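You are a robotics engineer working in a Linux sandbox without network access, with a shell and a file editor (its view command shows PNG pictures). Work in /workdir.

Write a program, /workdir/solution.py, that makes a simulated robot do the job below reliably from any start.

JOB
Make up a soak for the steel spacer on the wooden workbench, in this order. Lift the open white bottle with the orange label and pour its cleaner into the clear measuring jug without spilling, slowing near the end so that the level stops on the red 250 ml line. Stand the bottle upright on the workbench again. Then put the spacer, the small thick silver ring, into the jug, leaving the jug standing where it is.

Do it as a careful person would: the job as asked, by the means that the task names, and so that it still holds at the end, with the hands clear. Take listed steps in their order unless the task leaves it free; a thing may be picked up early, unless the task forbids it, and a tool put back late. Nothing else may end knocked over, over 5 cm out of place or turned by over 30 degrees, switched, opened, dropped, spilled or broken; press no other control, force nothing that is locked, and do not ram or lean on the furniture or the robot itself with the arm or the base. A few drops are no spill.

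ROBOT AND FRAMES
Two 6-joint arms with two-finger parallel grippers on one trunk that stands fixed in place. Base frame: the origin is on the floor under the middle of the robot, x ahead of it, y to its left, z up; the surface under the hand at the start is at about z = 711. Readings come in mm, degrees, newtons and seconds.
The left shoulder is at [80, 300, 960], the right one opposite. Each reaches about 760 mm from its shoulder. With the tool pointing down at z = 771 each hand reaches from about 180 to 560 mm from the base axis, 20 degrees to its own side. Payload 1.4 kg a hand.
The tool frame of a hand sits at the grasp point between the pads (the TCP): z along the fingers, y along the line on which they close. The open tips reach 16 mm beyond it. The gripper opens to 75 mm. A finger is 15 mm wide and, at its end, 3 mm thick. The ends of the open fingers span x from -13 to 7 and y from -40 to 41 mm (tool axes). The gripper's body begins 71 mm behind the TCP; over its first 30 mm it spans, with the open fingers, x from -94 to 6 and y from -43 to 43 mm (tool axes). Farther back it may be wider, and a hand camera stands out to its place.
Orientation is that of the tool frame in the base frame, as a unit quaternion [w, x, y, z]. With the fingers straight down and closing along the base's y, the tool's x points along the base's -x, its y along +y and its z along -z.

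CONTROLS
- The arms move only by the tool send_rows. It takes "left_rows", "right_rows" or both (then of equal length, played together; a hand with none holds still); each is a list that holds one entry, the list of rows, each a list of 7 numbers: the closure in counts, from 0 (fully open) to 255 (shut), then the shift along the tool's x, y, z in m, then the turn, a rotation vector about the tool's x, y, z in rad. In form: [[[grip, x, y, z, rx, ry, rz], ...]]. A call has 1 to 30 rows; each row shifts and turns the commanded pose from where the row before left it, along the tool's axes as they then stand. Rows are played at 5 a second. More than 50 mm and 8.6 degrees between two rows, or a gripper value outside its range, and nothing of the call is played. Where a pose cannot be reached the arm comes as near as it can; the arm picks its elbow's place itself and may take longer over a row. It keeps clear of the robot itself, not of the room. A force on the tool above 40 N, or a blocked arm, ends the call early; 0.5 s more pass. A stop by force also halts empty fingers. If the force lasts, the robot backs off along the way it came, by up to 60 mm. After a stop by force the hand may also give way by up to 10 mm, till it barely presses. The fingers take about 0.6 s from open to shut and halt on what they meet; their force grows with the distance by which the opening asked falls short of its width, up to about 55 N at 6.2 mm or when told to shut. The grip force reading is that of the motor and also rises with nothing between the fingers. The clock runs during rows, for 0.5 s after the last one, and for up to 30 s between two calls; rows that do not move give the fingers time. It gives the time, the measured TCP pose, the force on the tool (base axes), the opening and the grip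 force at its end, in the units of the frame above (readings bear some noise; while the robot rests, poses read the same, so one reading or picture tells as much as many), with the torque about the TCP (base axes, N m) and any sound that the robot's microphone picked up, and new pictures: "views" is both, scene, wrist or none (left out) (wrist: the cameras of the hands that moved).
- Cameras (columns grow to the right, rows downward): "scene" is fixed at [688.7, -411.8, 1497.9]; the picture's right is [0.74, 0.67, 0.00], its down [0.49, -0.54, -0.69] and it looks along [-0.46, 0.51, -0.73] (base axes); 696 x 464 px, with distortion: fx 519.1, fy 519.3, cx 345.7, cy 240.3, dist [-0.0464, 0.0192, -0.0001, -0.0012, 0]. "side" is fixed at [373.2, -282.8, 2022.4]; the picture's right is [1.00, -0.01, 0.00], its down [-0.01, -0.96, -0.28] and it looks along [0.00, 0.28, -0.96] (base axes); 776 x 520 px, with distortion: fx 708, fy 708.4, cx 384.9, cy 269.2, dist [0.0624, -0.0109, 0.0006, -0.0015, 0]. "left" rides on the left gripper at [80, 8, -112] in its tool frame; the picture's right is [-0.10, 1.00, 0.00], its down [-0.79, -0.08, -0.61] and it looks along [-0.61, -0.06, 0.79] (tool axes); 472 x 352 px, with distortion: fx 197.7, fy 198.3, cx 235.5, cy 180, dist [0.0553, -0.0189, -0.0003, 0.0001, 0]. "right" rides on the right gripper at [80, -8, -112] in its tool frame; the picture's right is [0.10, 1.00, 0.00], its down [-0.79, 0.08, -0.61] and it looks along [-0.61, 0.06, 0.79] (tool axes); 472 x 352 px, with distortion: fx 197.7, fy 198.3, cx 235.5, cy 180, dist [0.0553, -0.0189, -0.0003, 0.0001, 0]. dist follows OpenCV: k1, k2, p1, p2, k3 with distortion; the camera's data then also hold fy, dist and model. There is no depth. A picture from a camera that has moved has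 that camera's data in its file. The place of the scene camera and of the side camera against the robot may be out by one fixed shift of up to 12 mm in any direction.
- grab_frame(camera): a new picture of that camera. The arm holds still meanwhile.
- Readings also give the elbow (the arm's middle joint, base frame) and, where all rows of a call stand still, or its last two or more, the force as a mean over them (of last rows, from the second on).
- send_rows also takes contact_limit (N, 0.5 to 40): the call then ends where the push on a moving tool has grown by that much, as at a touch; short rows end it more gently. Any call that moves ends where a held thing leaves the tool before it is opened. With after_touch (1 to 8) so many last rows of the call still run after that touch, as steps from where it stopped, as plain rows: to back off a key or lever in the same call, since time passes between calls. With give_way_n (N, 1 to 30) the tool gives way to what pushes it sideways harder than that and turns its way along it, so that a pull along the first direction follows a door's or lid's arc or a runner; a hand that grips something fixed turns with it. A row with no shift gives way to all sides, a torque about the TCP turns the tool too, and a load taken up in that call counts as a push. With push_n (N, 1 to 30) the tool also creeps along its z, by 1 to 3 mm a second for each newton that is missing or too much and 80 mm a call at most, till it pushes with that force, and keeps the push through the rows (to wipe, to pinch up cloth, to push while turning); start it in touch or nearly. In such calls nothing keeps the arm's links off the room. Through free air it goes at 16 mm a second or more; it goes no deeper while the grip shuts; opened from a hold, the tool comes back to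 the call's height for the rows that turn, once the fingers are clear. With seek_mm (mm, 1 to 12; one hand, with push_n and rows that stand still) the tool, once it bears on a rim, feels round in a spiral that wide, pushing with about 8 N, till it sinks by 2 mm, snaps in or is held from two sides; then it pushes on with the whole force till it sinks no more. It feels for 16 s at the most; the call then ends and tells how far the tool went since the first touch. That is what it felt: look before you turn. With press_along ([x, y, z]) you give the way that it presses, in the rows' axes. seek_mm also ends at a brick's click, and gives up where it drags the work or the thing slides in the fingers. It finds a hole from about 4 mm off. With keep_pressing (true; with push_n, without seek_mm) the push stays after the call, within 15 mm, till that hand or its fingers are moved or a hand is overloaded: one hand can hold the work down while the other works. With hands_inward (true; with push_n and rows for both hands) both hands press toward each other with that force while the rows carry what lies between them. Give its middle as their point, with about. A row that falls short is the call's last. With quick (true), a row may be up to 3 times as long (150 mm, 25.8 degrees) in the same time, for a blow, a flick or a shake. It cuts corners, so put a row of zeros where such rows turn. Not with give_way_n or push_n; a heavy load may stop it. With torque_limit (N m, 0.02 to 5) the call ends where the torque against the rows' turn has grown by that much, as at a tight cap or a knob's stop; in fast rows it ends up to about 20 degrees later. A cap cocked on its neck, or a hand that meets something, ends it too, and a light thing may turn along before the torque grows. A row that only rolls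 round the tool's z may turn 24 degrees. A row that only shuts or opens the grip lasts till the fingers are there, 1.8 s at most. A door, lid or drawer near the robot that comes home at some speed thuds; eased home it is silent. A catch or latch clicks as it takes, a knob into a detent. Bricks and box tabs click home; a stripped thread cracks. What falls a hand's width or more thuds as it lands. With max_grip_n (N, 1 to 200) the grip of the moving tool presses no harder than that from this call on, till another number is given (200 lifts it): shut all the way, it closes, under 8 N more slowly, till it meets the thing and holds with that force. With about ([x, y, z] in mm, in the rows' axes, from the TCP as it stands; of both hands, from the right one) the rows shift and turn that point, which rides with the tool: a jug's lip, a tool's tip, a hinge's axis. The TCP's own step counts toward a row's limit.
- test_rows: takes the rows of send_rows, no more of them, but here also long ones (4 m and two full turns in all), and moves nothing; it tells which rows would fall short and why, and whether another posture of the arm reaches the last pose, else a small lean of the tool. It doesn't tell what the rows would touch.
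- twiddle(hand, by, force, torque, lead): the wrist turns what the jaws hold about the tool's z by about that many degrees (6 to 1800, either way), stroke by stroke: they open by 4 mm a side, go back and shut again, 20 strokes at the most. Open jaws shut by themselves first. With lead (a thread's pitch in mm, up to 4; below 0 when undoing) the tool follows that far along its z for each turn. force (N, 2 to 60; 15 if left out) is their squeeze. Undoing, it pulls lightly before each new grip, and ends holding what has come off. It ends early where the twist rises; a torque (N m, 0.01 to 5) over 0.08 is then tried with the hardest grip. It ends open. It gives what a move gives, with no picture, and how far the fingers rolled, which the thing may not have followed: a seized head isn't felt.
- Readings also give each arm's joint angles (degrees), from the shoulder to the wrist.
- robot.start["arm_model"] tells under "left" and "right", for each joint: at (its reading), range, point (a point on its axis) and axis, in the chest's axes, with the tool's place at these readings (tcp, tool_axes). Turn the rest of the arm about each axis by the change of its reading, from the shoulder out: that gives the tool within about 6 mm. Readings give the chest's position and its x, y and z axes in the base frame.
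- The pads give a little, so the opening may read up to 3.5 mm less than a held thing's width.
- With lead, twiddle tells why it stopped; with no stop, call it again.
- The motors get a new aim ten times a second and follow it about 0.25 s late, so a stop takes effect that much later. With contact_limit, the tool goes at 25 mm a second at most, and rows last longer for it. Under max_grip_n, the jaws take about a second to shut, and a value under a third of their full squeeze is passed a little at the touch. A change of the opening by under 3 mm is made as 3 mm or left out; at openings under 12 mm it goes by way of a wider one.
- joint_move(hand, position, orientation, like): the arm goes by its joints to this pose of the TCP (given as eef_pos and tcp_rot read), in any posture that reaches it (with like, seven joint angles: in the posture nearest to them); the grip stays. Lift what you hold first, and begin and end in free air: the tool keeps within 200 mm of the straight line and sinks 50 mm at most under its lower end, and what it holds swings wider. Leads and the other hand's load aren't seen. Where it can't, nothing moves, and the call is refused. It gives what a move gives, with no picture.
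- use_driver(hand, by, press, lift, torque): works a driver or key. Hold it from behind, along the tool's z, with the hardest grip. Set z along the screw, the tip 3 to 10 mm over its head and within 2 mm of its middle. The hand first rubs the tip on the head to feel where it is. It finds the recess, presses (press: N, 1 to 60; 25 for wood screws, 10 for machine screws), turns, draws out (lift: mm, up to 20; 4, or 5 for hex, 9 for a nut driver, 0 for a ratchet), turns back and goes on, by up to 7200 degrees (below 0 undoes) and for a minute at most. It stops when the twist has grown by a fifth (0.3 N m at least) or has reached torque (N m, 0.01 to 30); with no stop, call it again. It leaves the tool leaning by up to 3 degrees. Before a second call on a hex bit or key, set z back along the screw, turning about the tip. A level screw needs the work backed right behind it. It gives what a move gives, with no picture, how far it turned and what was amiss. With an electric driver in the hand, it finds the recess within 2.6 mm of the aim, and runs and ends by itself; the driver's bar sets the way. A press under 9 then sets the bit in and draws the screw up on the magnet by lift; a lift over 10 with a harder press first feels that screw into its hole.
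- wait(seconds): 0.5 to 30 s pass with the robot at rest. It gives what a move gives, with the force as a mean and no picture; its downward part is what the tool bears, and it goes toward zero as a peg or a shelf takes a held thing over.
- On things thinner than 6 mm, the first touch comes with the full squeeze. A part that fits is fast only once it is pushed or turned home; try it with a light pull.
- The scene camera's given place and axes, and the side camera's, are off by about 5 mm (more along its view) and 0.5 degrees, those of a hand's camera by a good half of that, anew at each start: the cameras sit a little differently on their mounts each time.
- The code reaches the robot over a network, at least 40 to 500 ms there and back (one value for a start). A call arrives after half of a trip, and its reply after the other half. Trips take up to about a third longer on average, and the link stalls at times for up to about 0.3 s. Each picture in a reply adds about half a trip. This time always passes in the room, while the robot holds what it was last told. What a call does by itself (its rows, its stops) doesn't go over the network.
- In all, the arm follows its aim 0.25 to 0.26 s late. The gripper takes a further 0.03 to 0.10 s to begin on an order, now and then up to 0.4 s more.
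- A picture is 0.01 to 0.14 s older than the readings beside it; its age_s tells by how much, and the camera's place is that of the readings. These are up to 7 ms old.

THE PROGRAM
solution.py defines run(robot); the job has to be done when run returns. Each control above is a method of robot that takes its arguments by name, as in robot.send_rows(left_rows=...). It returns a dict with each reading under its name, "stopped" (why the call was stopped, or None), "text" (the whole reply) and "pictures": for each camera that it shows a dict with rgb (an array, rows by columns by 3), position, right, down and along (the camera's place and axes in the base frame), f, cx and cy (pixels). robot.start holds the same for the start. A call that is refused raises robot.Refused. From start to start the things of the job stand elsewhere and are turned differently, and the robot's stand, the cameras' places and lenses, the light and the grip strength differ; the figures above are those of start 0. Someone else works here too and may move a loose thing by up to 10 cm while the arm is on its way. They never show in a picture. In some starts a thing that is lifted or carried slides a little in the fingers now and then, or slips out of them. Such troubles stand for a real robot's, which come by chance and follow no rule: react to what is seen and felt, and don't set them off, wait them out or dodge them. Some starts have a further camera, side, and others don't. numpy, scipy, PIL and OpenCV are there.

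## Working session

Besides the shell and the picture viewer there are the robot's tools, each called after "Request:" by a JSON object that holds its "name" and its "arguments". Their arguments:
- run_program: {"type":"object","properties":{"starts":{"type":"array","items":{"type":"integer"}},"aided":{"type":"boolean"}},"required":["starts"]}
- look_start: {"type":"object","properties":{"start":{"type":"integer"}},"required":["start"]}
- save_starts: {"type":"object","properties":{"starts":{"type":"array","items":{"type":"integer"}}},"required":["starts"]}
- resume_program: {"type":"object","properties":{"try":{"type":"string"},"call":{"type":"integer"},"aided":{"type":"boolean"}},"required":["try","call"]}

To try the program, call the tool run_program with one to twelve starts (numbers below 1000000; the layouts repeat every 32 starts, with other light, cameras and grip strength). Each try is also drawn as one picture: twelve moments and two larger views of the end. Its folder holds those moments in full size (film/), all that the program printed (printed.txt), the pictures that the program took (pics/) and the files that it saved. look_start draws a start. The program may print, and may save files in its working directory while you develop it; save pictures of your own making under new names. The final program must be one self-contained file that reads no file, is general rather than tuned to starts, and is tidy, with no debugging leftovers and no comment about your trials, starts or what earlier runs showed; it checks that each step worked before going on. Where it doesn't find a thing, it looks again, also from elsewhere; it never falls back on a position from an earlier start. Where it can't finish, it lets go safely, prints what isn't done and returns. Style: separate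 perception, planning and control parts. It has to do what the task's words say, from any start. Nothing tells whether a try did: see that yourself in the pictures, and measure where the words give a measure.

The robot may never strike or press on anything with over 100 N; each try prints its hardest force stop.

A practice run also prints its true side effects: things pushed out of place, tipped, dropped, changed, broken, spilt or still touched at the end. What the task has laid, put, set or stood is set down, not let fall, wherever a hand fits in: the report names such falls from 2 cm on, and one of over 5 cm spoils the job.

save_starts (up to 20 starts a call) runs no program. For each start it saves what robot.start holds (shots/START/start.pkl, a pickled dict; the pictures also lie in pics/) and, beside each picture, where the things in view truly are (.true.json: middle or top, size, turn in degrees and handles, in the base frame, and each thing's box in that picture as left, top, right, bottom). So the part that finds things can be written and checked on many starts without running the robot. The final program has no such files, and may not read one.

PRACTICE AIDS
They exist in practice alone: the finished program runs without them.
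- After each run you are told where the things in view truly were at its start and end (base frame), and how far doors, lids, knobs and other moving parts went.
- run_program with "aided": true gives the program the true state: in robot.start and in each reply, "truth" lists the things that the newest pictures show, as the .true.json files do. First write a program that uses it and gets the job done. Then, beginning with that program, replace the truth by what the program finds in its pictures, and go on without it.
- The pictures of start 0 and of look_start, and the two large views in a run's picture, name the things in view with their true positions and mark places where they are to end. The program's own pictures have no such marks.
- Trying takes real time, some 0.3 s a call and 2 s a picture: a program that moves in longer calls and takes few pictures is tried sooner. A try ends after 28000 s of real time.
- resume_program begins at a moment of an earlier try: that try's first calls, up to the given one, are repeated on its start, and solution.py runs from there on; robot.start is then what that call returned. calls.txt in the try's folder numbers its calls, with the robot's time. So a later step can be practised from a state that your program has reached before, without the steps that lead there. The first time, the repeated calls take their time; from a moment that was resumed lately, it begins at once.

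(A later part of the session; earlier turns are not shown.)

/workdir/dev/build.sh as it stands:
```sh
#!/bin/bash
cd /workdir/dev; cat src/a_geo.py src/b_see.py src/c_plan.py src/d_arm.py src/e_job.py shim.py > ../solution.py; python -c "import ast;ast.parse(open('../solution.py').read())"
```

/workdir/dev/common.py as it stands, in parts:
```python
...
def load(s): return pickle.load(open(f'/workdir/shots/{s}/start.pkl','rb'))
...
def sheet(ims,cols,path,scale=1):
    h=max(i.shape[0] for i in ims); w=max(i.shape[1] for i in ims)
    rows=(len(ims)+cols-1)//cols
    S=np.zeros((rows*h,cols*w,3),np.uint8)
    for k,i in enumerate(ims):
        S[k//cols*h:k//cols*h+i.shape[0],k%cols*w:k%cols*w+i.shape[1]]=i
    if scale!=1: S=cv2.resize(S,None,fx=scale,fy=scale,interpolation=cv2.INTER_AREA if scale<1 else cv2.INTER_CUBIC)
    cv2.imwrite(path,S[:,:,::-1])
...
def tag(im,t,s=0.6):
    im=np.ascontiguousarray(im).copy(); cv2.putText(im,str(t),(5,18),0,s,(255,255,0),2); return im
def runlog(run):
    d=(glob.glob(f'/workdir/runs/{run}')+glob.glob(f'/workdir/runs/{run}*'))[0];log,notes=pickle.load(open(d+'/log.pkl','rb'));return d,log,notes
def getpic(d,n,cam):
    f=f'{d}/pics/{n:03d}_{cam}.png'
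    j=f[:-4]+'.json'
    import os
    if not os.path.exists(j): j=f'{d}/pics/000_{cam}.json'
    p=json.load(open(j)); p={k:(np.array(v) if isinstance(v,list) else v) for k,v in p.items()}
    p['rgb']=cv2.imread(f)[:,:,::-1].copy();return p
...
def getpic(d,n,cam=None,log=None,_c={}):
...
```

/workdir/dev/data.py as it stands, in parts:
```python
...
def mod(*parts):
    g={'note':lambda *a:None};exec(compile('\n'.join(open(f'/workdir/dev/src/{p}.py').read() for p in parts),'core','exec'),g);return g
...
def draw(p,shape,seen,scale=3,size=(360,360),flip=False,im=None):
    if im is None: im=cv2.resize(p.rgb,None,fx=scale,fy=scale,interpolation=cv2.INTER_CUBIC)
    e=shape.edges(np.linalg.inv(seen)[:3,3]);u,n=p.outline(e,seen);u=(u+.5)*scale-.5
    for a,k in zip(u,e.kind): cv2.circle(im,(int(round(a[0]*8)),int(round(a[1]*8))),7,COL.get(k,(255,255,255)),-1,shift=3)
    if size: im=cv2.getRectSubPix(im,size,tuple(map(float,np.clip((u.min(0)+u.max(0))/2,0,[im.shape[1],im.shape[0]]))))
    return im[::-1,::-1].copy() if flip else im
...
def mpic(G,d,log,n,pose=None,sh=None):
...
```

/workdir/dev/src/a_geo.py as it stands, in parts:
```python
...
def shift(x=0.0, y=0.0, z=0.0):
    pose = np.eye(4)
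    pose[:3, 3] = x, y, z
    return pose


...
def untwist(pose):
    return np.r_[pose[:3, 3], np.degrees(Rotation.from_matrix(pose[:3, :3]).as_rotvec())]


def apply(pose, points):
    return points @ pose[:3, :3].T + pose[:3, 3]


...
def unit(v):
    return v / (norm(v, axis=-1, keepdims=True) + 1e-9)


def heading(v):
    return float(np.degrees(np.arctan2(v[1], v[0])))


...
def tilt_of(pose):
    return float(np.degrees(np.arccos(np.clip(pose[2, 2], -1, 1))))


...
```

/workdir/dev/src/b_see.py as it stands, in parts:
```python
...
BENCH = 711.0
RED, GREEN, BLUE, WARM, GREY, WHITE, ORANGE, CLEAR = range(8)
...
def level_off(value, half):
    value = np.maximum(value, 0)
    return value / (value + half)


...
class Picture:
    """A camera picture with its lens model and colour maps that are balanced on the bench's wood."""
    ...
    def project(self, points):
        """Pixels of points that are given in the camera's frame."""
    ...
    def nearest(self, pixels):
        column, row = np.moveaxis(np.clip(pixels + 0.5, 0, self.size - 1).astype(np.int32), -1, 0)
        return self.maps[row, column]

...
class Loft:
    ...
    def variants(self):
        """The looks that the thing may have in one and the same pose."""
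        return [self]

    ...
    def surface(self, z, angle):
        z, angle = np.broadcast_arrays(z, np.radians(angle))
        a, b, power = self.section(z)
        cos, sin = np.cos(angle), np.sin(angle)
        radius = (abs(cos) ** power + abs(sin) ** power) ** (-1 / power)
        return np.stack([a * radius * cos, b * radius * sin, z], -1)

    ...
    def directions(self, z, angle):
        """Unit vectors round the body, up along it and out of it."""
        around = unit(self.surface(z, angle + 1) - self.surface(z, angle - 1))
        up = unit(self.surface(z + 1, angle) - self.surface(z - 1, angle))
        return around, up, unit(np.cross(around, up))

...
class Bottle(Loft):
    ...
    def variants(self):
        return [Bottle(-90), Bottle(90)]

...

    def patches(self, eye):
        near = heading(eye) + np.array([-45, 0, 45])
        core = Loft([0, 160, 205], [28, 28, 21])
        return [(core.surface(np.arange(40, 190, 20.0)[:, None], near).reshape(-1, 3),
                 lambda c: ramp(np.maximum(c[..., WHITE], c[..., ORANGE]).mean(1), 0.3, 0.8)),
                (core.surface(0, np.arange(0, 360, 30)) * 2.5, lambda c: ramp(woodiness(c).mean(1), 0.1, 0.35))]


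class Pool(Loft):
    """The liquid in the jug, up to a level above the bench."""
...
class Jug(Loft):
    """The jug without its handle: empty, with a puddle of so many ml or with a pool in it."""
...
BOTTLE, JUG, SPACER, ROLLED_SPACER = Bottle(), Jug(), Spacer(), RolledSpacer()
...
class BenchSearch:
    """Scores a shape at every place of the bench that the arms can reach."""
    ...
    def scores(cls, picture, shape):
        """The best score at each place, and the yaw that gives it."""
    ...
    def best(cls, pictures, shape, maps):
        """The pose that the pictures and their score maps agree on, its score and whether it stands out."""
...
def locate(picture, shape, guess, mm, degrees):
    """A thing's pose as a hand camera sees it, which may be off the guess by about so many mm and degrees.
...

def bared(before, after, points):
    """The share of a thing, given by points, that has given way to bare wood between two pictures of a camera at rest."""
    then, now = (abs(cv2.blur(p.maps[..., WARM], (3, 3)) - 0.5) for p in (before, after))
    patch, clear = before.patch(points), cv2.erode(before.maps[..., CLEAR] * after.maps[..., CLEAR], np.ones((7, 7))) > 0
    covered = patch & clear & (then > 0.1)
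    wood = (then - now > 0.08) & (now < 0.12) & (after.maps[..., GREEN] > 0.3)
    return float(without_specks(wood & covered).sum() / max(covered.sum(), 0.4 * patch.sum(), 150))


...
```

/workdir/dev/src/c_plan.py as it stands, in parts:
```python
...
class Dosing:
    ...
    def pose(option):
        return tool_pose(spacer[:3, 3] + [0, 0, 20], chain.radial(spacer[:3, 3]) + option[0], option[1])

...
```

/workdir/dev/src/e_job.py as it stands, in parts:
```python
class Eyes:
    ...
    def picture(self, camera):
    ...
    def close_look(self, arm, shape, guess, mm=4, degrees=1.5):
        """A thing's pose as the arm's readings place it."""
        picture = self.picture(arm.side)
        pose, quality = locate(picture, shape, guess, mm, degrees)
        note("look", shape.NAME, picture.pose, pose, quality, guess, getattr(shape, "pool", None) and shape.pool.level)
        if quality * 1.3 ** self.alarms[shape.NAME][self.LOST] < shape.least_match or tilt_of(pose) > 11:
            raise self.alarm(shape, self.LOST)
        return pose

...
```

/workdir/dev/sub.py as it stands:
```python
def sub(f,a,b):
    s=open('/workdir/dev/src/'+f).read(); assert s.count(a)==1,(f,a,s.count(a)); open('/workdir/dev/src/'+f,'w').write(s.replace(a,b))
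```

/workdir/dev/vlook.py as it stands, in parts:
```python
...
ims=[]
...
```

View /workdir/runs/023_start116/film.png

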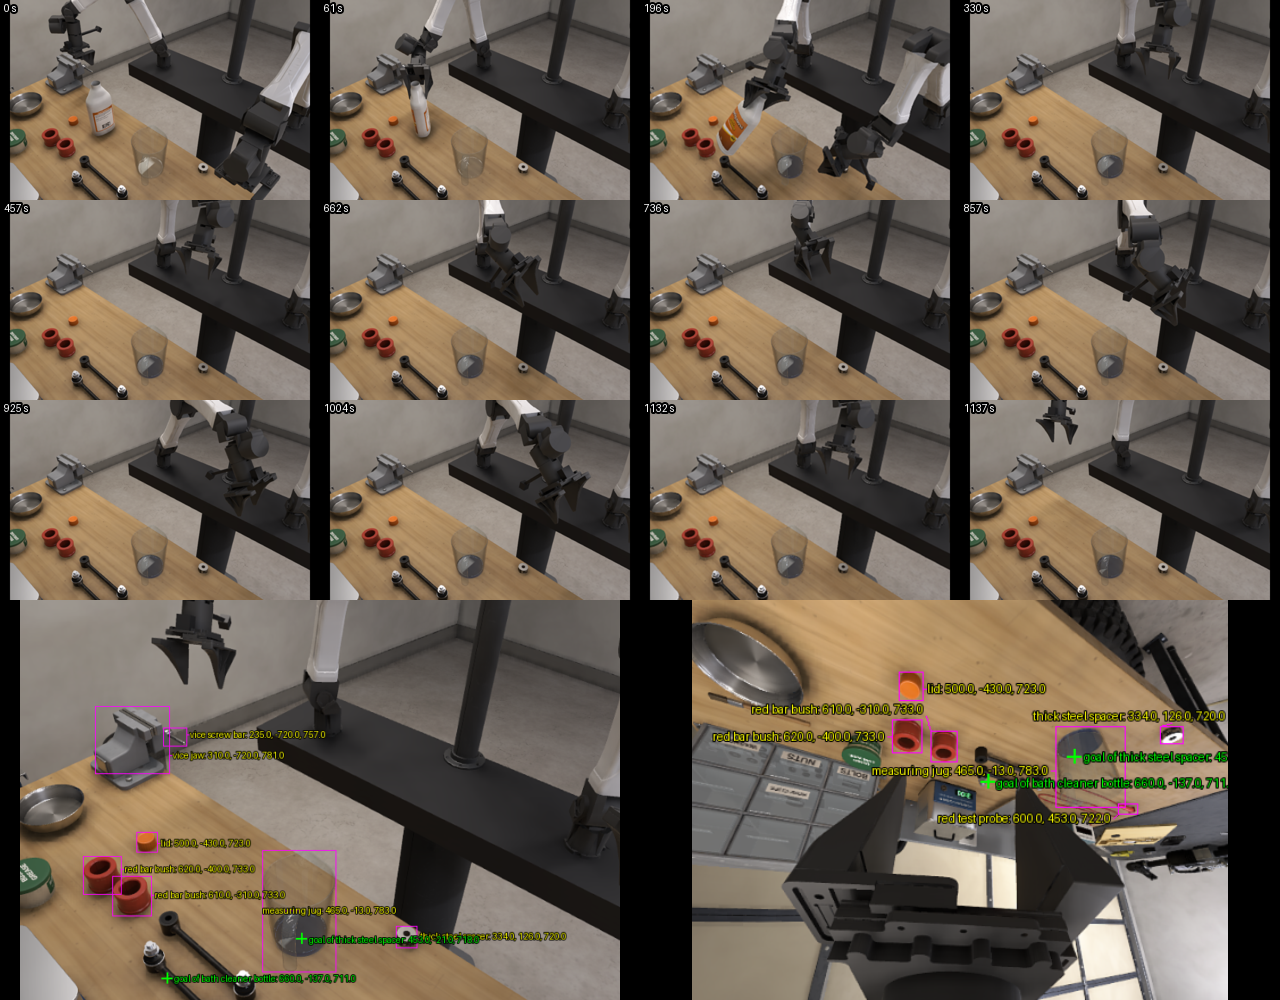

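```bash
cd /workdir/dev; export OMP_NUM_THREADS=1; cat vlook.py; cat > t43.py <<'E'
from data import *;G=mod('a_geo','b_see','c_plan');globals().update(G)
d,log,notes=runlog('023_start116');ims=[]
for n in notes:
    if n[1]=='look' and n[0] in(26,29,32,36):
        p=mpic(G,d,log,n[0],n[3]);ims.append(tag(draw(p,BOTTLE,inv(n[3])@n[4],1,None,True),'%d q%.2f z%.0f'%(n[0],n[5],n[4][2,3])));print(n[0],n[6][:3,3],n[4][:3,3],untwist(inv(n[6])@n[4]))
for n in notes:
    if n[1]=='look' and n[0] in(26,29):
        p=mpic(G,d,log,n[0],n[3]);ims.append(tag(draw(p,BOTTLE,inv(n[3])@n[6],1,None,True),'%d guess'%(n[0])))
sheet(ims,3,'/workdir/v/a.png',1.1)
E
python t43.py
```

```text
from data import *;G=mod('a_geo','b_see','c_plan');globals().update(G)
import sys
ims=[]
flt=sys.argv[2].split(',') if len(sys.argv)>2 else None
for run in sys.argv[1].split(','):
    d,log,notes=runlog(run)
    for n in notes:
        if n[1]=='look' and (not flt or n[2] in flt):
            data=getpic(d,n[0]);p=Picture(data,False);p.pose=n[3];sh=dict(bottle=BOTTLE,jug=JUG,spacer=SPACER)[n[2]]
            print(run,n[0],n[2],untwist(n[4]),'q %.2f'%n[5])
            ims.append(tag(draw(p,sh,inv(p.pose)@n[4],1.3,None,True),f'{n[0]} {n[5]:.2f}'))
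        elif n[1] in('find',): print(run,n[0],n[1],n[2],untwist(n[3]),n[4:])
        elif n[1] not in('look','gauge','offset','held','pour'): print(run,n)
sheet(ims,4,'/workdir/v/a.png',0.75)
26 [ 425.7 -318.5  711. ] [ 435.1 -321.6  729.5] [ 4.1 -9.1 18.5 -2.1 -0.9 -4.4]
29 [ 435.1 -321.6  729.5] [ 430.  -306.6  736.3] [ 6.7 14.2  7.2  2.3 -1.6  0.1]
32 [ 430.  -306.6  736.3] [ 437.2 -300.   745.6] [10.1 -0.1  8.8  1.1 -1.4  4.9]
36 [ 437.2 -300.   745.6] [ 440.5 -299.2  742.9] [ 2.6 -1.9 -2.9  0.2  0.9 -4.4]
```

View /workdir/v/a.png

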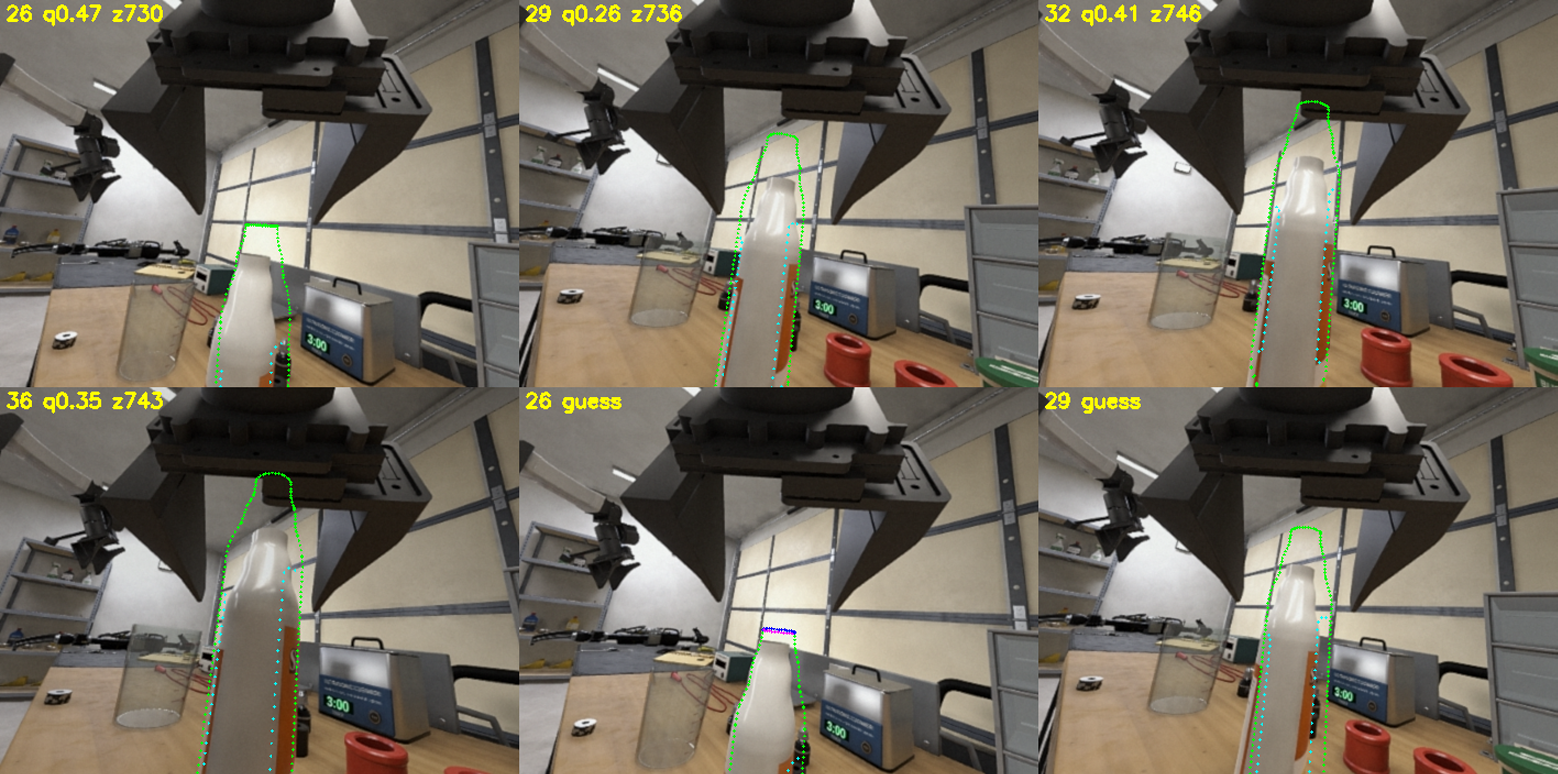

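```bash
cd /workdir/dev; export OMP_NUM_THREADS=1; cat > t44.py <<'E'
from data import *;G=mod('a_geo','b_see','c_plan');globals().update(G)
import time
d,log,notes=runlog('023_start116')
for n in notes:
    if n[1]=='look' and n[0] in(26,29,32,36):
        p=mpic(G,d,log,n[0],n[3]);o=[]
        for dz in (0,-15,-30,-45):
            t=time.time();pose,q=locate(p,BOTTLE,shift(z=dz)@n[6],*((12,3) if n[0]==26 else (4,1.5)));o.append('%s q%.2f'%(pose[:3,3].astype(int),q))
        print(n[0],o,'%.1fs'%(time.time()-t))
E
python t44.py; python - <<'E'
import sys;sys.path.insert(0,'.')
from data import *
for d in sorted(glob.glob('/workdir/runs/023_*')):
    log,notes=pickle.load(open(d+'/log.pkl','rb'))
    print(d[-3:],['%.2f'%n[3] for n in notes if n[1]=='held'],[int(n[4][2,3]) for n in notes if n[1]=='look' and n[2]=='bottle'][:6],[(n[2],n[4],n[5]) for n in notes if n[1]=='find' and n[5]][:3])
E
```

```text
26 ['[ 435 -321  729] q0.47', '[ 424 -300  696] q0.63', '[ 434 -296  687] q0.38', '[ 436 -284  696] q0.60'] 0.3s
29 ['[ 430 -306  736] q0.26', '[ 428 -307  715] q0.33', '[ 428 -306  703] q0.36', '[ 429 -311  689] q0.37'] 0.2s
32 ['[ 437 -300  745] q0.41', '[ 438 -300  728] q0.40', '[ 438 -299  715] q0.36', '[ 434 -304  689] q0.44'] 0.2s
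36 ['[ 440 -299  742] q0.35', '[ 440 -302  722] q0.34', '[ 436 -304  702] q0.37', '[ 437 -301  692] q0.47'] 0.2s
114 ['0.37', '0.39', '0.41', '0.57', '0.58', '0.46', '0.49', '0.37', '0.40', '0.41'] [705, 706, 709, 708, 708, 706] []
115 ['0.50', '0.52', '0.62', '0.41', '0.45'] [718, 718, 713, 713, 714, 715] [('jug', True, 1)]
116 ['0.17', '0.16', '0.11', '0.10', '0.16', '0.13', '0.13', '0.10'] [709, 710, 729, 736, 745, 742] [('bottle', False, 4), ('bottle', False, 4), ('bottle', False, 4)]
117 ['0.50', '0.55', '0.56', '0.57', '0.44', '0.52'] [718, 719, 713, 713, 715, 716] [('jug', True, 1)]
118 ['0.52', '0.53', '0.53', '0.55', '0.57', '0.55', '0.45', '0.38'] [714, 713, 713, 714, 710, 713] [('jug', True, 2)]
119 ['0.43', '0.49', '0.48', '0.47', '0.25', '0.27'] [712, 711, 711, 711, 711, 710] [('jug', True, 1)]
120 ['0.43', '0.55', '0.61', '0.54', '0.54'] [714, 713, 718, 716, 716, 715] [('jug', True, 3)]
133 ['0.55', '0.54', '0.54', '0.49', '0.54', '0.47', '0.70', '0.46'] [720, 719, 711, 711, 711, 710] [('jug', True, 1)]
```

```bash
cd /workdir/dev; export OMP_NUM_THREADS=1; cat > t45.py <<'E'
from data import *;G=mod('a_geo','b_see','c_plan');globals().update(G)
from multiprocessing import Pool as MP
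def job(d):
    log,notes=pickle.load(open(d+'/log.pkl','rb'));out=[]
    L=[n for n in notes if n[1]=='look' and n[2]=='bottle' and n[0]<120]
    for n in L:
        p=mpic(G,d,log,n[0],n[3]);first=abs(n[6][2,3]-711)<1e-6;ref=n[4]
        if 'start116' in d and n[0]>20: ref=locate(p,BOTTLE,shift(z=693-ref[2,3])@ref,*((12,3) if first else (4,1.5)))[0]
        C=[locate(p,BOTTLE,shift(z=dz)@ref,4,1.5) for dz in(0,-36,-18,18,36)]
        out.append((d,n[0],first,n[3],ref,n[6],C))
    return out
if __name__=='__main__':
    ds=[d for r in('018','019','021','022','023') for d in sorted(glob.glob('/workdir/runs/%s_*'%r))]
    with MP(2) as P: R=sum(P.map(job,ds),[])
    pickle.dump(R,open('blooks.pkl','wb'));print(len(R))
E
time python t45.py
cat > t46.py <<'E'
from data import *;G=mod('a_geo','b_see','c_plan');globals().update(G)
R=pickle.load(open('blooks.pkl','rb'));ims=[]
for d,n,first,cp,ref,guess,C in R[3::17][:16]:
    P=Picture(getpic(d,n),False);seen=inv(cp)@ref;eye=inv(seen)[:3,3]
    z=np.arange(235,0,-1.)[:,None];an=heading(eye)+np.arange(-85,85,1.)[None]
    U=cv2.remap(P.rgb,P.project(apply(seen,BOTTLE.surface(z,an))).astype(np.float32),None,cv2.INTER_LINEAR)
    ims.append(tag(U,'%s %d'%(d.split('start')[-1],n),.4))
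sheet(ims,8,'/workdir/v/a.png')
E
python t46.py
```

```text
274
real	2m28.106s
user	4m51.559s
sys	0m0.641s
```

View /workdir/v/a.png

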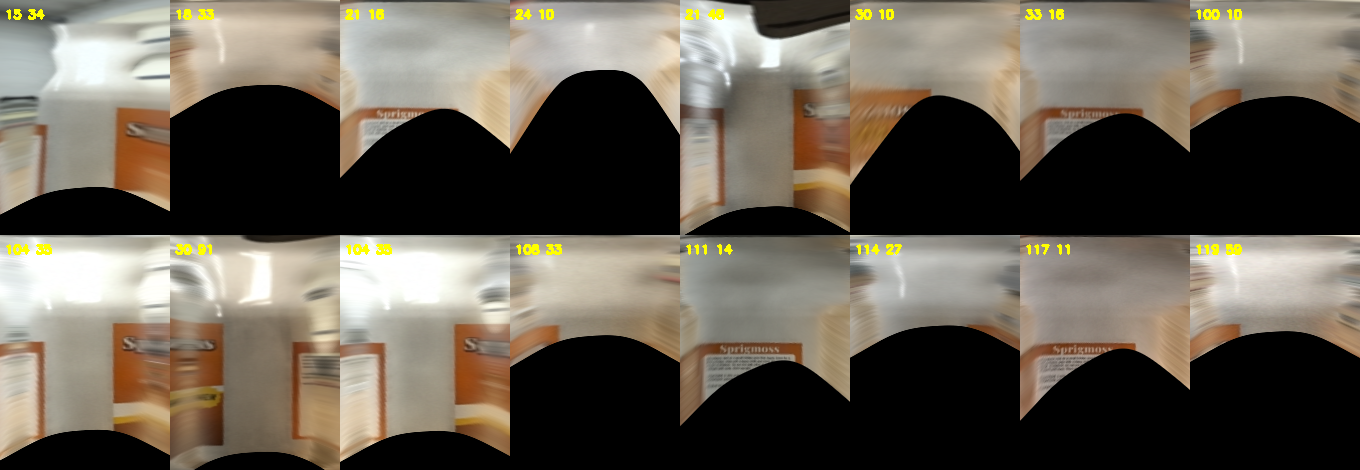

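```bash
cd /workdir/dev; export OMP_NUM_THREADS=1; cat > t47.py <<'E'
from data import *;G=mod('a_geo','b_see','c_plan');globals().update(G)
R=pickle.load(open('blooks.pkl','rb'))
def label(p,seen,b):
    eye=inv(seen)[:3,3];sc=[];w=[]
    for middle,half,_,high in b.labels:
        an=middle+half*np.linspace(-.97,.97,30);pts=b.surface(high,an);shown=(b.directions(high,an)[2]*unit(eye-pts)).sum(-1)>.15
        if not shown.any(): continue
        i,o=(p.nearest(p.project(apply(seen,b.surface(high+np.array(dz)[:,None],an[shown])))) for dz in((-2.,-4.,-6.),(4.,6.,8.)))
        c=(i[...,CLEAR]*o[...,CLEAR]);sc+=list((c*level_off(i[...,WARM]-o[...,WARM],.2)*o[...,WHITE]).ravel());w+=list(c.ravel())
    return (np.sum(sc)+.2*4)/(np.sum(w)+4),np.sum(w)
logs={};rows=[]
for d,n,first,cp,ref,guess,C in R:
    if d not in logs: logs[d]=pickle.load(open(d+'/log.pkl','rb'))[0]
    p=mpic(G,d,logs[d],n,cp);r=[]
    for pose,q in C:
        l=max(label(p,inv(cp)@pose,b) for b in BOTTLE.variants());r.append((pose[2,3]-ref[2,3],q,*l))
    rows.append((d.split('/')[-1],n,first,ref[2,3],np.array(r)))
pickle.dump(rows,open('bl2.pkl','wb'))
E
python t47.py; cat > t48.py <<'E'
from data import *
rows=pickle.load(open('bl2.pkl','rb'))
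z=np.array([r[3] for r in rows]);print('z range',np.percentile(z,[0,2,50,98,100]))
np.set_printoptions(precision=2)
for w in(0,.2,.4,.6,1):
    m=[]
    for d,n,first,z,r in rows:
        s=r[:,1]+w*r[:,2];bad=abs(r[:,0])>8
        m.append(s[~bad].max()-(s[bad].max() if bad.any() else 0))
    m=np.array(m);print(w,np.percentile(m,[0,1,2,5,25,50]),(m<0).sum())
    if w==.4:
        for k in np.argsort(m)[:6]: print(rows[k][:4],rows[k][4].T.tolist().__len__(),'\n',rows[k][4].T)
E
python t48.py
```

```text
z range [692.  698.9 713.  731.7 739.2]Traceback (most recent call last):
  File "/workdir/dev/t48.py", line 9, in <module>
    m.append(s[~bad].max()-(s[bad].max() if bad.any() else 0))
             ~~~~~~~~~~~^^
    return umr_maximum(a, axis, None, out, keepdims, initial, where)
ValueError: zero-size array to reduction operation maximum which has no identity
```

```bash
cd /workdir/dev; export OMP_NUM_THREADS=1; sed -i 's/s\[~bad\].max()-/(s[~bad].max() if (~bad).any() else 0)-/' t48.py; python t48.py; python - <<'E'
import pickle,numpy as np
rows=pickle.load(open('/workdir/dev/bl2.pkl','rb'))
by={}
for d,n,first,z,r in rows: by.setdefault(d,[]).append(int(z))
for d,z in by.items():
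    if max(z)>724 or min(z)<700: print(d,z)
E
```

```text
z range [692.  698.9 713.  731.7 739.2]
0 [-0.33 -0.18 -0.09  0.02  0.09  0.16] 11
0.2 [-0.43 -0.23 -0.1   0.05  0.17  0.24] 9
0.4 [-0.52 -0.3  -0.12  0.08  0.24  0.32] 10
('021_start105', 49, np.False_, np.float64(736.6408924192123)) 4 
 [[-12.57 -29.83 -16.57  11.49  22.49]
 [  0.33   0.27   0.33   0.29   0.32]
 [  0.47   0.29   0.17   0.24   0.26]
 [ 39.    36.    36.    36.    33.  ]]
('018_start15', 34, np.False_, np.float64(726.7573692252037)) 4 
 [[ -6.43 -20.02 -20.69   5.25  35.22]
 [  0.34   0.52   0.56   0.33   0.26]
 [  0.2    0.51   0.62   0.25   0.08]
 [ 42.    36.    39.    39.    39.  ]]
('018_start23', 36, np.False_, np.float64(723.701283978414)) 4 
 [[ -8.26 -16.65 -15.86   6.25  15.93]
 [  0.35   0.57   0.56   0.36   0.31]
 [  0.35   0.41   0.74   0.33   0.11]
 [ 36.    36.    36.    39.    36.  ]]
('021_start105', 33, np.True_, np.float64(735.2591532916292)) 4 
 [[ -0.79 -23.93 -24.19  -1.2   30.58]
 [  0.44   0.57   0.6    0.4    0.21]
 [  0.24   0.62   0.51   0.23   0.18]
 [ 36.    11.    10.    36.    36.  ]]
('021_start105', 43, np.False_, np.float64(739.0149687602266)) 4 
 [[  2.17 -35.96 -20.66   5.07  24.15]
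 [  0.25   0.31   0.35   0.22   0.2 ]
 [  0.42   0.26   0.51   0.29   0.13]
 [ 36.    36.    36.    36.    36.  ]]
('021_start105', 38, np.False_, np.float64(738.5824662821485)) 4 
 [[ -1.83 -27.78  -3.82  13.8   19.85]
 [  0.23   0.32   0.23   0.19   0.21]
 [  0.16   0.43   0.34   0.04   0.07]
 [ 39.    39.    36.    39.    39.  ]]
0.6 [-0.61 -0.38 -0.15  0.1   0.31  0.38] 10
1 [-0.8  -0.53 -0.21  0.15  0.39  0.51] 10
018_start15 [707, 706, 736, 726, 712, 702]
018_start20 [710, 710, 699, 697, 698, 696]
018_start23 [712, 710, 739, 723, 711, 709]
021_start105 [727, 726, 735, 738, 739, 736]
023_start116 [709, 710, 696, 692, 702, 692]
```

```bash
cd /workdir/dev; export OMP_NUM_THREADS=1; python - <<'E'
from sub import sub
sub('b_see.py','''    def patches(self, eye):
        near = heading(eye) + np.array([-45, 0, 45])''','''    def label_match(self, picture, pose):
        """How clearly orange gives way to white just where the labels' tops should be."""
        seen, steps, in_view = inv(picture.pose) @ pose, 0.8, 4.0
        for middle, half, _, high in self.labels:
            angle = middle + half * np.linspace(-0.97, 0.97, 30)
            sight = unit(inv(seen)[:3, 3] - self.surface(high, angle))
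            angle = angle[(self.directions(high, angle)[2] * sight).sum(-1) > 0.15]
            under, over = (picture.nearest(picture.project(apply(seen, self.surface(high + np.c_[rises], angle))))
                           for rises in ([-2, -4, -6], [4, 6, 8]))
            clear = under[..., CLEAR] * over[..., CLEAR]
            steps += (clear * over[..., WHITE] * level_off(under[..., WARM] - over[..., WARM], 0.2)).sum()
            in_view += clear.sum()
        return steps / in_view

    def patches(self, eye):
        near = heading(eye) + np.array([-45, 0, 45])''')
sub('b_see.py','''def bared(before''','''def locate_bottle(picture, shape, guess, mm, degrees):
    """As locate; but upright flanks leave the height in doubt, so several are tried and the labels help to choose."""
    def value(found):
        pose, quality = found
        labels = max(variant.label_match(picture, pose) for variant in shape.variants())
        return quality + 0.4 * labels - 0.05 * ((pose[2, 3] - BENCH) / 25) ** 2

    return max((locate(picture, shape, shift(z=up) @ guess, mm, degrees) for up in (0, -12, 12, -26, 26)), key=value)


def bared(before''')
sub('e_job.py','pose, quality = locate(picture, shape, guess, mm, degrees)','pose, quality = (locate_bottle if shape is BOTTLE else locate)(picture, shape, guess, mm, degrees)')
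sub('e_job.py','''        if quality * 1.3 ** self.alarms[shape.NAME][self.LOST] < shape.least_match or tilt_of(pose) > 11:
''','''        faint = quality * 1.3 ** self.alarms[shape.NAME][self.LOST] < shape.least_match
        if faint or tilt_of(pose) > 11 or abs(pose[2, 3] - BENCH) > 35:
''')
E
cat > t49.py <<'E'
from data import *;G=mod('a_geo','b_see','c_plan');globals().update(G)
from multiprocessing import Pool as MP
def job(d):
    log,notes=pickle.load(open(d+'/log.pkl','rb'));out=[];rng=np.random.default_rng(len(d))
    L=[n for n in notes if n[1]=='look' and n[2]=='bottle' and n[0]<120];prev=None
    for n in L:
        p=mpic(G,d,log,n[0],n[3]);first=abs(n[6][2,3]-711)<1e-6
        pose,q=locate_bottle(p,BOTTLE,n[6] if first else prev,*((12,3) if first else (4,1.5)));prev=pose
        out.append((n[0],pose,q,n[4],n[5]))
    return d,out
if __name__=='__main__':
    ds=[d for r in('018','019','021','022','023') for d in sorted(glob.glob('/workdir/runs/%s_*'%r))]
    with MP(2) as P: R=P.map(job,ds)
    for d,o in R:
        if o and max(norm((a[1]-a[3])[:3,3]) for a in o)>6: print(d.split('/')[-1],'new',[int(a[1][2,3]) for a in o],'old',[int(a[3][2,3]) for a in o],'dxy',[int(norm((a[1]-a[3])[:2,3])) for a in o],'dq',['%.2f'%(a[2]-a[4]) for a in o])
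E
time python t49.py
```

```text
018_start15 new [707, 706, 707, 707, 705, 705] old [707, 706, 736, 726, 712, 702] dxy [0, 0, 18, 7, 2, 0] dq ['0.00', '0.00', '0.13', '0.26', '0.10', '-0.03']
018_start16 new [718, 718, 713, 711, 713, 714] old [718, 718, 711, 711, 712, 712] dxy [0, 0, 12, 2, 0, 1] dq ['0.00', '0.01', '0.06', '0.01', '0.02', '0.00']
018_start18 new [705, 706, 709, 709, 708, 705] old [705, 706, 708, 708, 706, 703] dxy [3, 0, 13, 3, 1, 1] dq ['0.01', '0.00', '0.01', '0.01', '0.00', '-0.01']
018_start19 new [718, 718, 715, 713, 715, 717] old [718, 718, 714, 712, 714, 711] dxy [1, 0, 9, 2, 1, 0] dq ['0.02', '0.02', '0.05', '0.01', '0.01', '0.01']
018_start20 new [710, 710, 701, 698, 701, 696] old [710, 710, 699, 697, 698, 696] dxy [1, 0, 11, 2, 2, 0] dq ['0.01', '-0.00', '0.08', '-0.00', '0.04', '-0.00']
018_start21 new [720, 719, 714, 713, 713, 715] old [720, 719, 713, 712, 712, 714] dxy [0, 0, 13, 2, 0, 0] dq ['0.00', '0.00', '0.06', '0.00', '0.02', '0.00']
018_start22 new [713, 713, 712, 710, 711, 712] old [713, 713, 711, 710, 711, 711] dxy [1, 2, 8, 1, 0, 0] dq ['0.01', '0.01', '0.01', '0.00', '-0.00', '-0.00']
018_start23 new [712, 710, 709, 708, 708, 708] old [712, 710, 739, 723, 711, 709] dxy [0, 1, 20, 6, 1, 1] dq ['0.00', '0.00', '0.10', '0.26', '0.03', '0.01']
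018_start24 new [713, 713, 719, 717, 717, 716] old [714, 713, 718, 716, 717, 712] dxy [3, 0, 10, 2, 0, 0] dq ['0.02', '-0.01', '0.06', '0.01', '0.00', '-0.01']
019_start19 new [718, 718, 714, 714, 715, 717] old [718, 718, 713, 714, 715, 717] dxy [0, 0, 9, 2, 1, 0] dq ['0.00', '0.01', '0.03', '0.01', '-0.01', '-0.00']
019_start21 new [720, 719, 715, 712, 713, 715] old [720, 719, 713, 712, 714, 714] dxy [0, 0, 15, 0, 0, 0] dq ['0.00', '0.00', '0.04', '0.00', '-0.00', '-0.01']
019_start28 new [707, 706, 707, 709] old [706, 705, 707, 704] dxy [11, 3, 0, 2] dq ['0.05', '-0.00', '0.03', '-0.01']
019_start30 new [710, 710, 715, 714, 713, 713, 715, 714, 713, 711] old [710, 710, 715, 714, 721, 711, 715, 714, 713, 711] dxy [2, 0, 4, 1, 4, 5, 7, 0, 0, 0] dq ['0.02', '0.00', '0.02', '0.00', '0.12', '0.02', '0.04', '0.00', '-0.00', '0.00']
019_start31 new [717, 717, 717, 717, 717, 715] old [717, 717, 716, 715, 715, 711] dxy [0, 0, 11, 2, 2, 2] dq ['0.00', '0.00', '0.07', '-0.00', '0.02', '0.02']
019_start34 new [715, 714, 707, 705, 706, 707] old [715, 714, 706, 704, 704, 702] dxy [0, 0, 11, 2, 0, 0] dq ['0.00', '0.00', '0.04', '0.00', '0.02', '0.01']
019_start35 new [713, 713, 707, 706, 708, 708] old [714, 713, 706, 706, 706, 707] dxy [0, 0, 8, 1, 2, 2] dq ['0.00', '0.00', '0.03', '0.01', '0.04', '0.00']
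021_start100 new [715, 714, 713, 712] old [714, 714, 713, 709] dxy [10, 1, 0, 2] dq ['0.07', '-0.00', '0.01', '-0.01']
021_start102 new [720, 718, 718, 719] old [719, 718, 718, 717] dxy [7, 1, 0, 3] dq ['0.06', '-0.01', '0.01', '0.00']
021_start103 new [713, 713, 714, 713, 714, 712] old [713, 713, 713, 712, 712, 710] dxy [4, 1, 9, 3, 1, 1] dq ['0.02', '-0.02', '0.07', '-0.00', '-0.00', '0.02']
021_start104 new [713, 713, 713, 711, 713, 713] old [713, 713, 712, 711, 712, 713] dxy [1, 0, 13, 1, 0, 0] dq ['0.02', '0.00', '0.06', '0.01', '-0.00', '0.00']
021_start105 new [727, 726, 712, 709, 713, 717] old [727, 726, 735, 738, 739, 736] dxy [0, 0, 29, 31, 27, 30] dq ['0.01', '0.00', '0.31', '0.28', '0.24', '0.20']
021_start30 new [710, 710, 716, 714, 713, 712, 715, 713, 711, 713] old [710, 710, 715, 714, 712, 712, 713, 711, 710, 709] dxy [0, 2, 10, 1, 0, 0, 15, 2, 1, 4] dq ['0.00', '0.01', '0.04', '-0.00', '0.00', '-0.00', '0.05', '0.00', '0.02', '-0.00']
021_start34 new [714, 714, 707, 705, 706, 706] old [714, 714, 706, 705, 705, 707] dxy [1, 0, 11, 3, 1, 1] dq ['-0.00', '-0.00', '0.06', '-0.00', '-0.01', '-0.00']
022_start101 new [719, 719, 712, 711, 713, 712] old [719, 719, 711, 709, 710, 712] dxy [0, 0, 15, 4, 2, 3] dq ['0.01', '0.00', '0.08', '0.01', '0.01', '0.01']
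022_start106 new [710, 710, 708, 707, 706, 706] old [710, 710, 707, 707, 706, 705] dxy [1, 1, 8, 1, 0, 0] dq ['0.01', '0.00', '0.06', '0.00', '0.00', '0.01']
022_start107 new [720, 719, 715, 713, 714, 716] old [721, 720, 714, 712, 712, 713] dxy [1, 0, 12, 3, 1, 2] dq ['-0.00', '-0.00', '0.07', '0.02', '0.02', '0.02']
022_start108 new [714, 714, 716, 712, 714, 714] old [714, 714, 715, 713, 714, 713] dxy [0, 0, 14, 4, 0, 2] dq ['0.01', '0.00', '0.02', '-0.01', '-0.00', '0.02']
022_start109 new [717, 717, 709, 707, 710, 712] old [717, 717, 708, 708, 707, 710] dxy [0, 0, 13, 11, 2, 1] dq ['0.00', '0.01', '0.03', '0.02', '0.01', '0.02']
022_start110 new [715, 715, 710, 710, 709, 709] old [715, 714, 709, 708, 708, 706] dxy [0, 2, 9, 2, 1, 1] dq ['0.00', '0.02', '0.06', '0.03', '0.02', '0.01']
022_start111 new [707, 707, 707, 706, 705, 705] old [707, 707, 706, 706, 705, 705] dxy [0, 0, 9, 1, 0, 0] dq ['0.01', '0.01', '0.03', '0.01', '-0.00', '-0.00']
022_start112 new [719, 718, 714, 713, 713, 716] old [719, 718, 713, 711, 711, 712] dxy [1, 0, 15, 4, 2, 3] dq ['0.01', '0.02', '0.02', '0.00', '0.02', '0.00']
022_start113 new [718, 718, 714, 717] old [717, 717, 718, 717] dxy [8, 0, 1, 0] dq ['0.05', '-0.00', '0.01', '0.01']
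023_start114 new [705, 706, 710, 708, 708, 708] old [705, 706, 709, 708, 708, 706] dxy [4, 0, 14, 2, 0, 2] dq ['0.01', '0.00', '0.07', '0.00', '-0.01', '0.02']
023_start115 new [718, 719, 715, 712, 716, 716] old [718, 718, 713, 713, 714, 715] dxy [1, 0, 10, 2, 1, 1] dq ['0.01', '-0.00', '0.05', '0.00', '-0.00', '0.01']
023_start116 new [709, 710, 696, 697, 696, 699] old [709, 710, 729, 736, 745, 742] dxy [0, 0, 23, 3, 13, 13] dq ['0.00', '0.00', '0.15', '0.28', '0.12', '0.16']
023_start120 new [714, 713, 719, 715, 717, 715] old [714, 713, 718, 716, 716, 715] dxy [0, 1, 11, 0, 0, 0] dq ['0.00', '0.00', '0.05', '-0.00', '0.01', '0.01']
023_start133 new [720, 719, 712, 712, 713, 711] old [720, 719, 711, 711, 711, 710] dxy [0, 0, 9, 2, 1, 1] dq ['0.01', '0.00', '0.07', '-0.01', '0.01', '0.00']
real	3m26.555s
user	6m40.919s
sys	0m6.831s
```

```bash
cd /workdir/dev; export OMP_NUM_THREADS=1; cat > t50.py <<'E'
from data import *;G=mod('a_geo','b_see','c_plan');globals().update(G)
for d in [d for r in('018','019','021','022','023') for d in sorted(glob.glob('/workdir/runs/%s_*'%r))]:
    log,notes=pickle.load(open(d+'/log.pkl','rb'));F=[n for n in notes if n[1]=='find' and (n[5]>1 or not n[4])][:3]
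    for n in F:
        shape={'bottle':BOTTLE,'jug':JUG,'spacer':SPACER}[n[2]]
        if n[2]=='jug' and n[0]>100: shape=Jug(Pool(36.8))
        g=[i for i in range(n[0]+1) if log[i][0]=='grab_frame'];fx=[i for i in g if log[i][1]['camera'] in('side','scene')]
        ids=fx[-(1 if '023_' in d else 2):]+[i for i in g if i>fx[-1]]
        ps=[mpic(G,d,log,i) for i in ids];maps=[BenchSearch.scores(p,shape) for p in ps]
        o=[]
        for k in range(1,len(ps)+1):
            pose,t,sure=BenchSearch.best(ps[:k],shape,maps[:k]);o.append('%s %.2f%s'%(pose is not None and pose[:2,3].astype(int).tolist(),t,'*' if sure else ''))
        print(d.split('/')[-1],n[0],n[2],n[4],n[5],o[0],o[1],o[len(o)//2],o[-1])
E
time python t50.py
```

```text
019_start30 297 spacer False 4 False 0.00 [626, 34] 0.11 [418, -111] 0.17 [415, -109] 0.22
019_start30 324 spacer False 4 False 0.00 [626, 33] 0.11 [420, -110] 0.19 [415, -108] 0.24
019_start30 351 spacer False 4 False 0.00 [626, 33] 0.11 [418, -110] 0.17 [414, -112] 0.21
019_start34 242 jug False 4 False 0.00 False 0.00 False 0.00 False 0.00
022_start106 191 jug True 2 [498, 78] 0.08* [498, 78] 0.08 [497, 75] 0.12 [498, 73] 0.18*
023_start116 285 bottle False 4 [286, 14] 0.04 [286, 14] 0.05 [285, 13] 0.08 [284, 14] 0.12
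023_start116 310 bottle False 4 [287, 15] 0.04 [287, 15] 0.05 [331, 301] 0.08 [305, 250] 0.12
023_start116 335 bottle False 4 [287, 15] 0.04 [287, 15] 0.05 [285, 14] 0.08 [284, 14] 0.12
023_start118 176 jug True 2 False 0.00 False 0.00 [412, 144] 0.03 [415, 146] 0.08*
023_start120 182 jug True 3 False 0.00 False 0.00 [492, -12] 0.06 [477, -6] 0.12*
real	1m15.417s
user	1m15.094s
sys	0m0.248s
```

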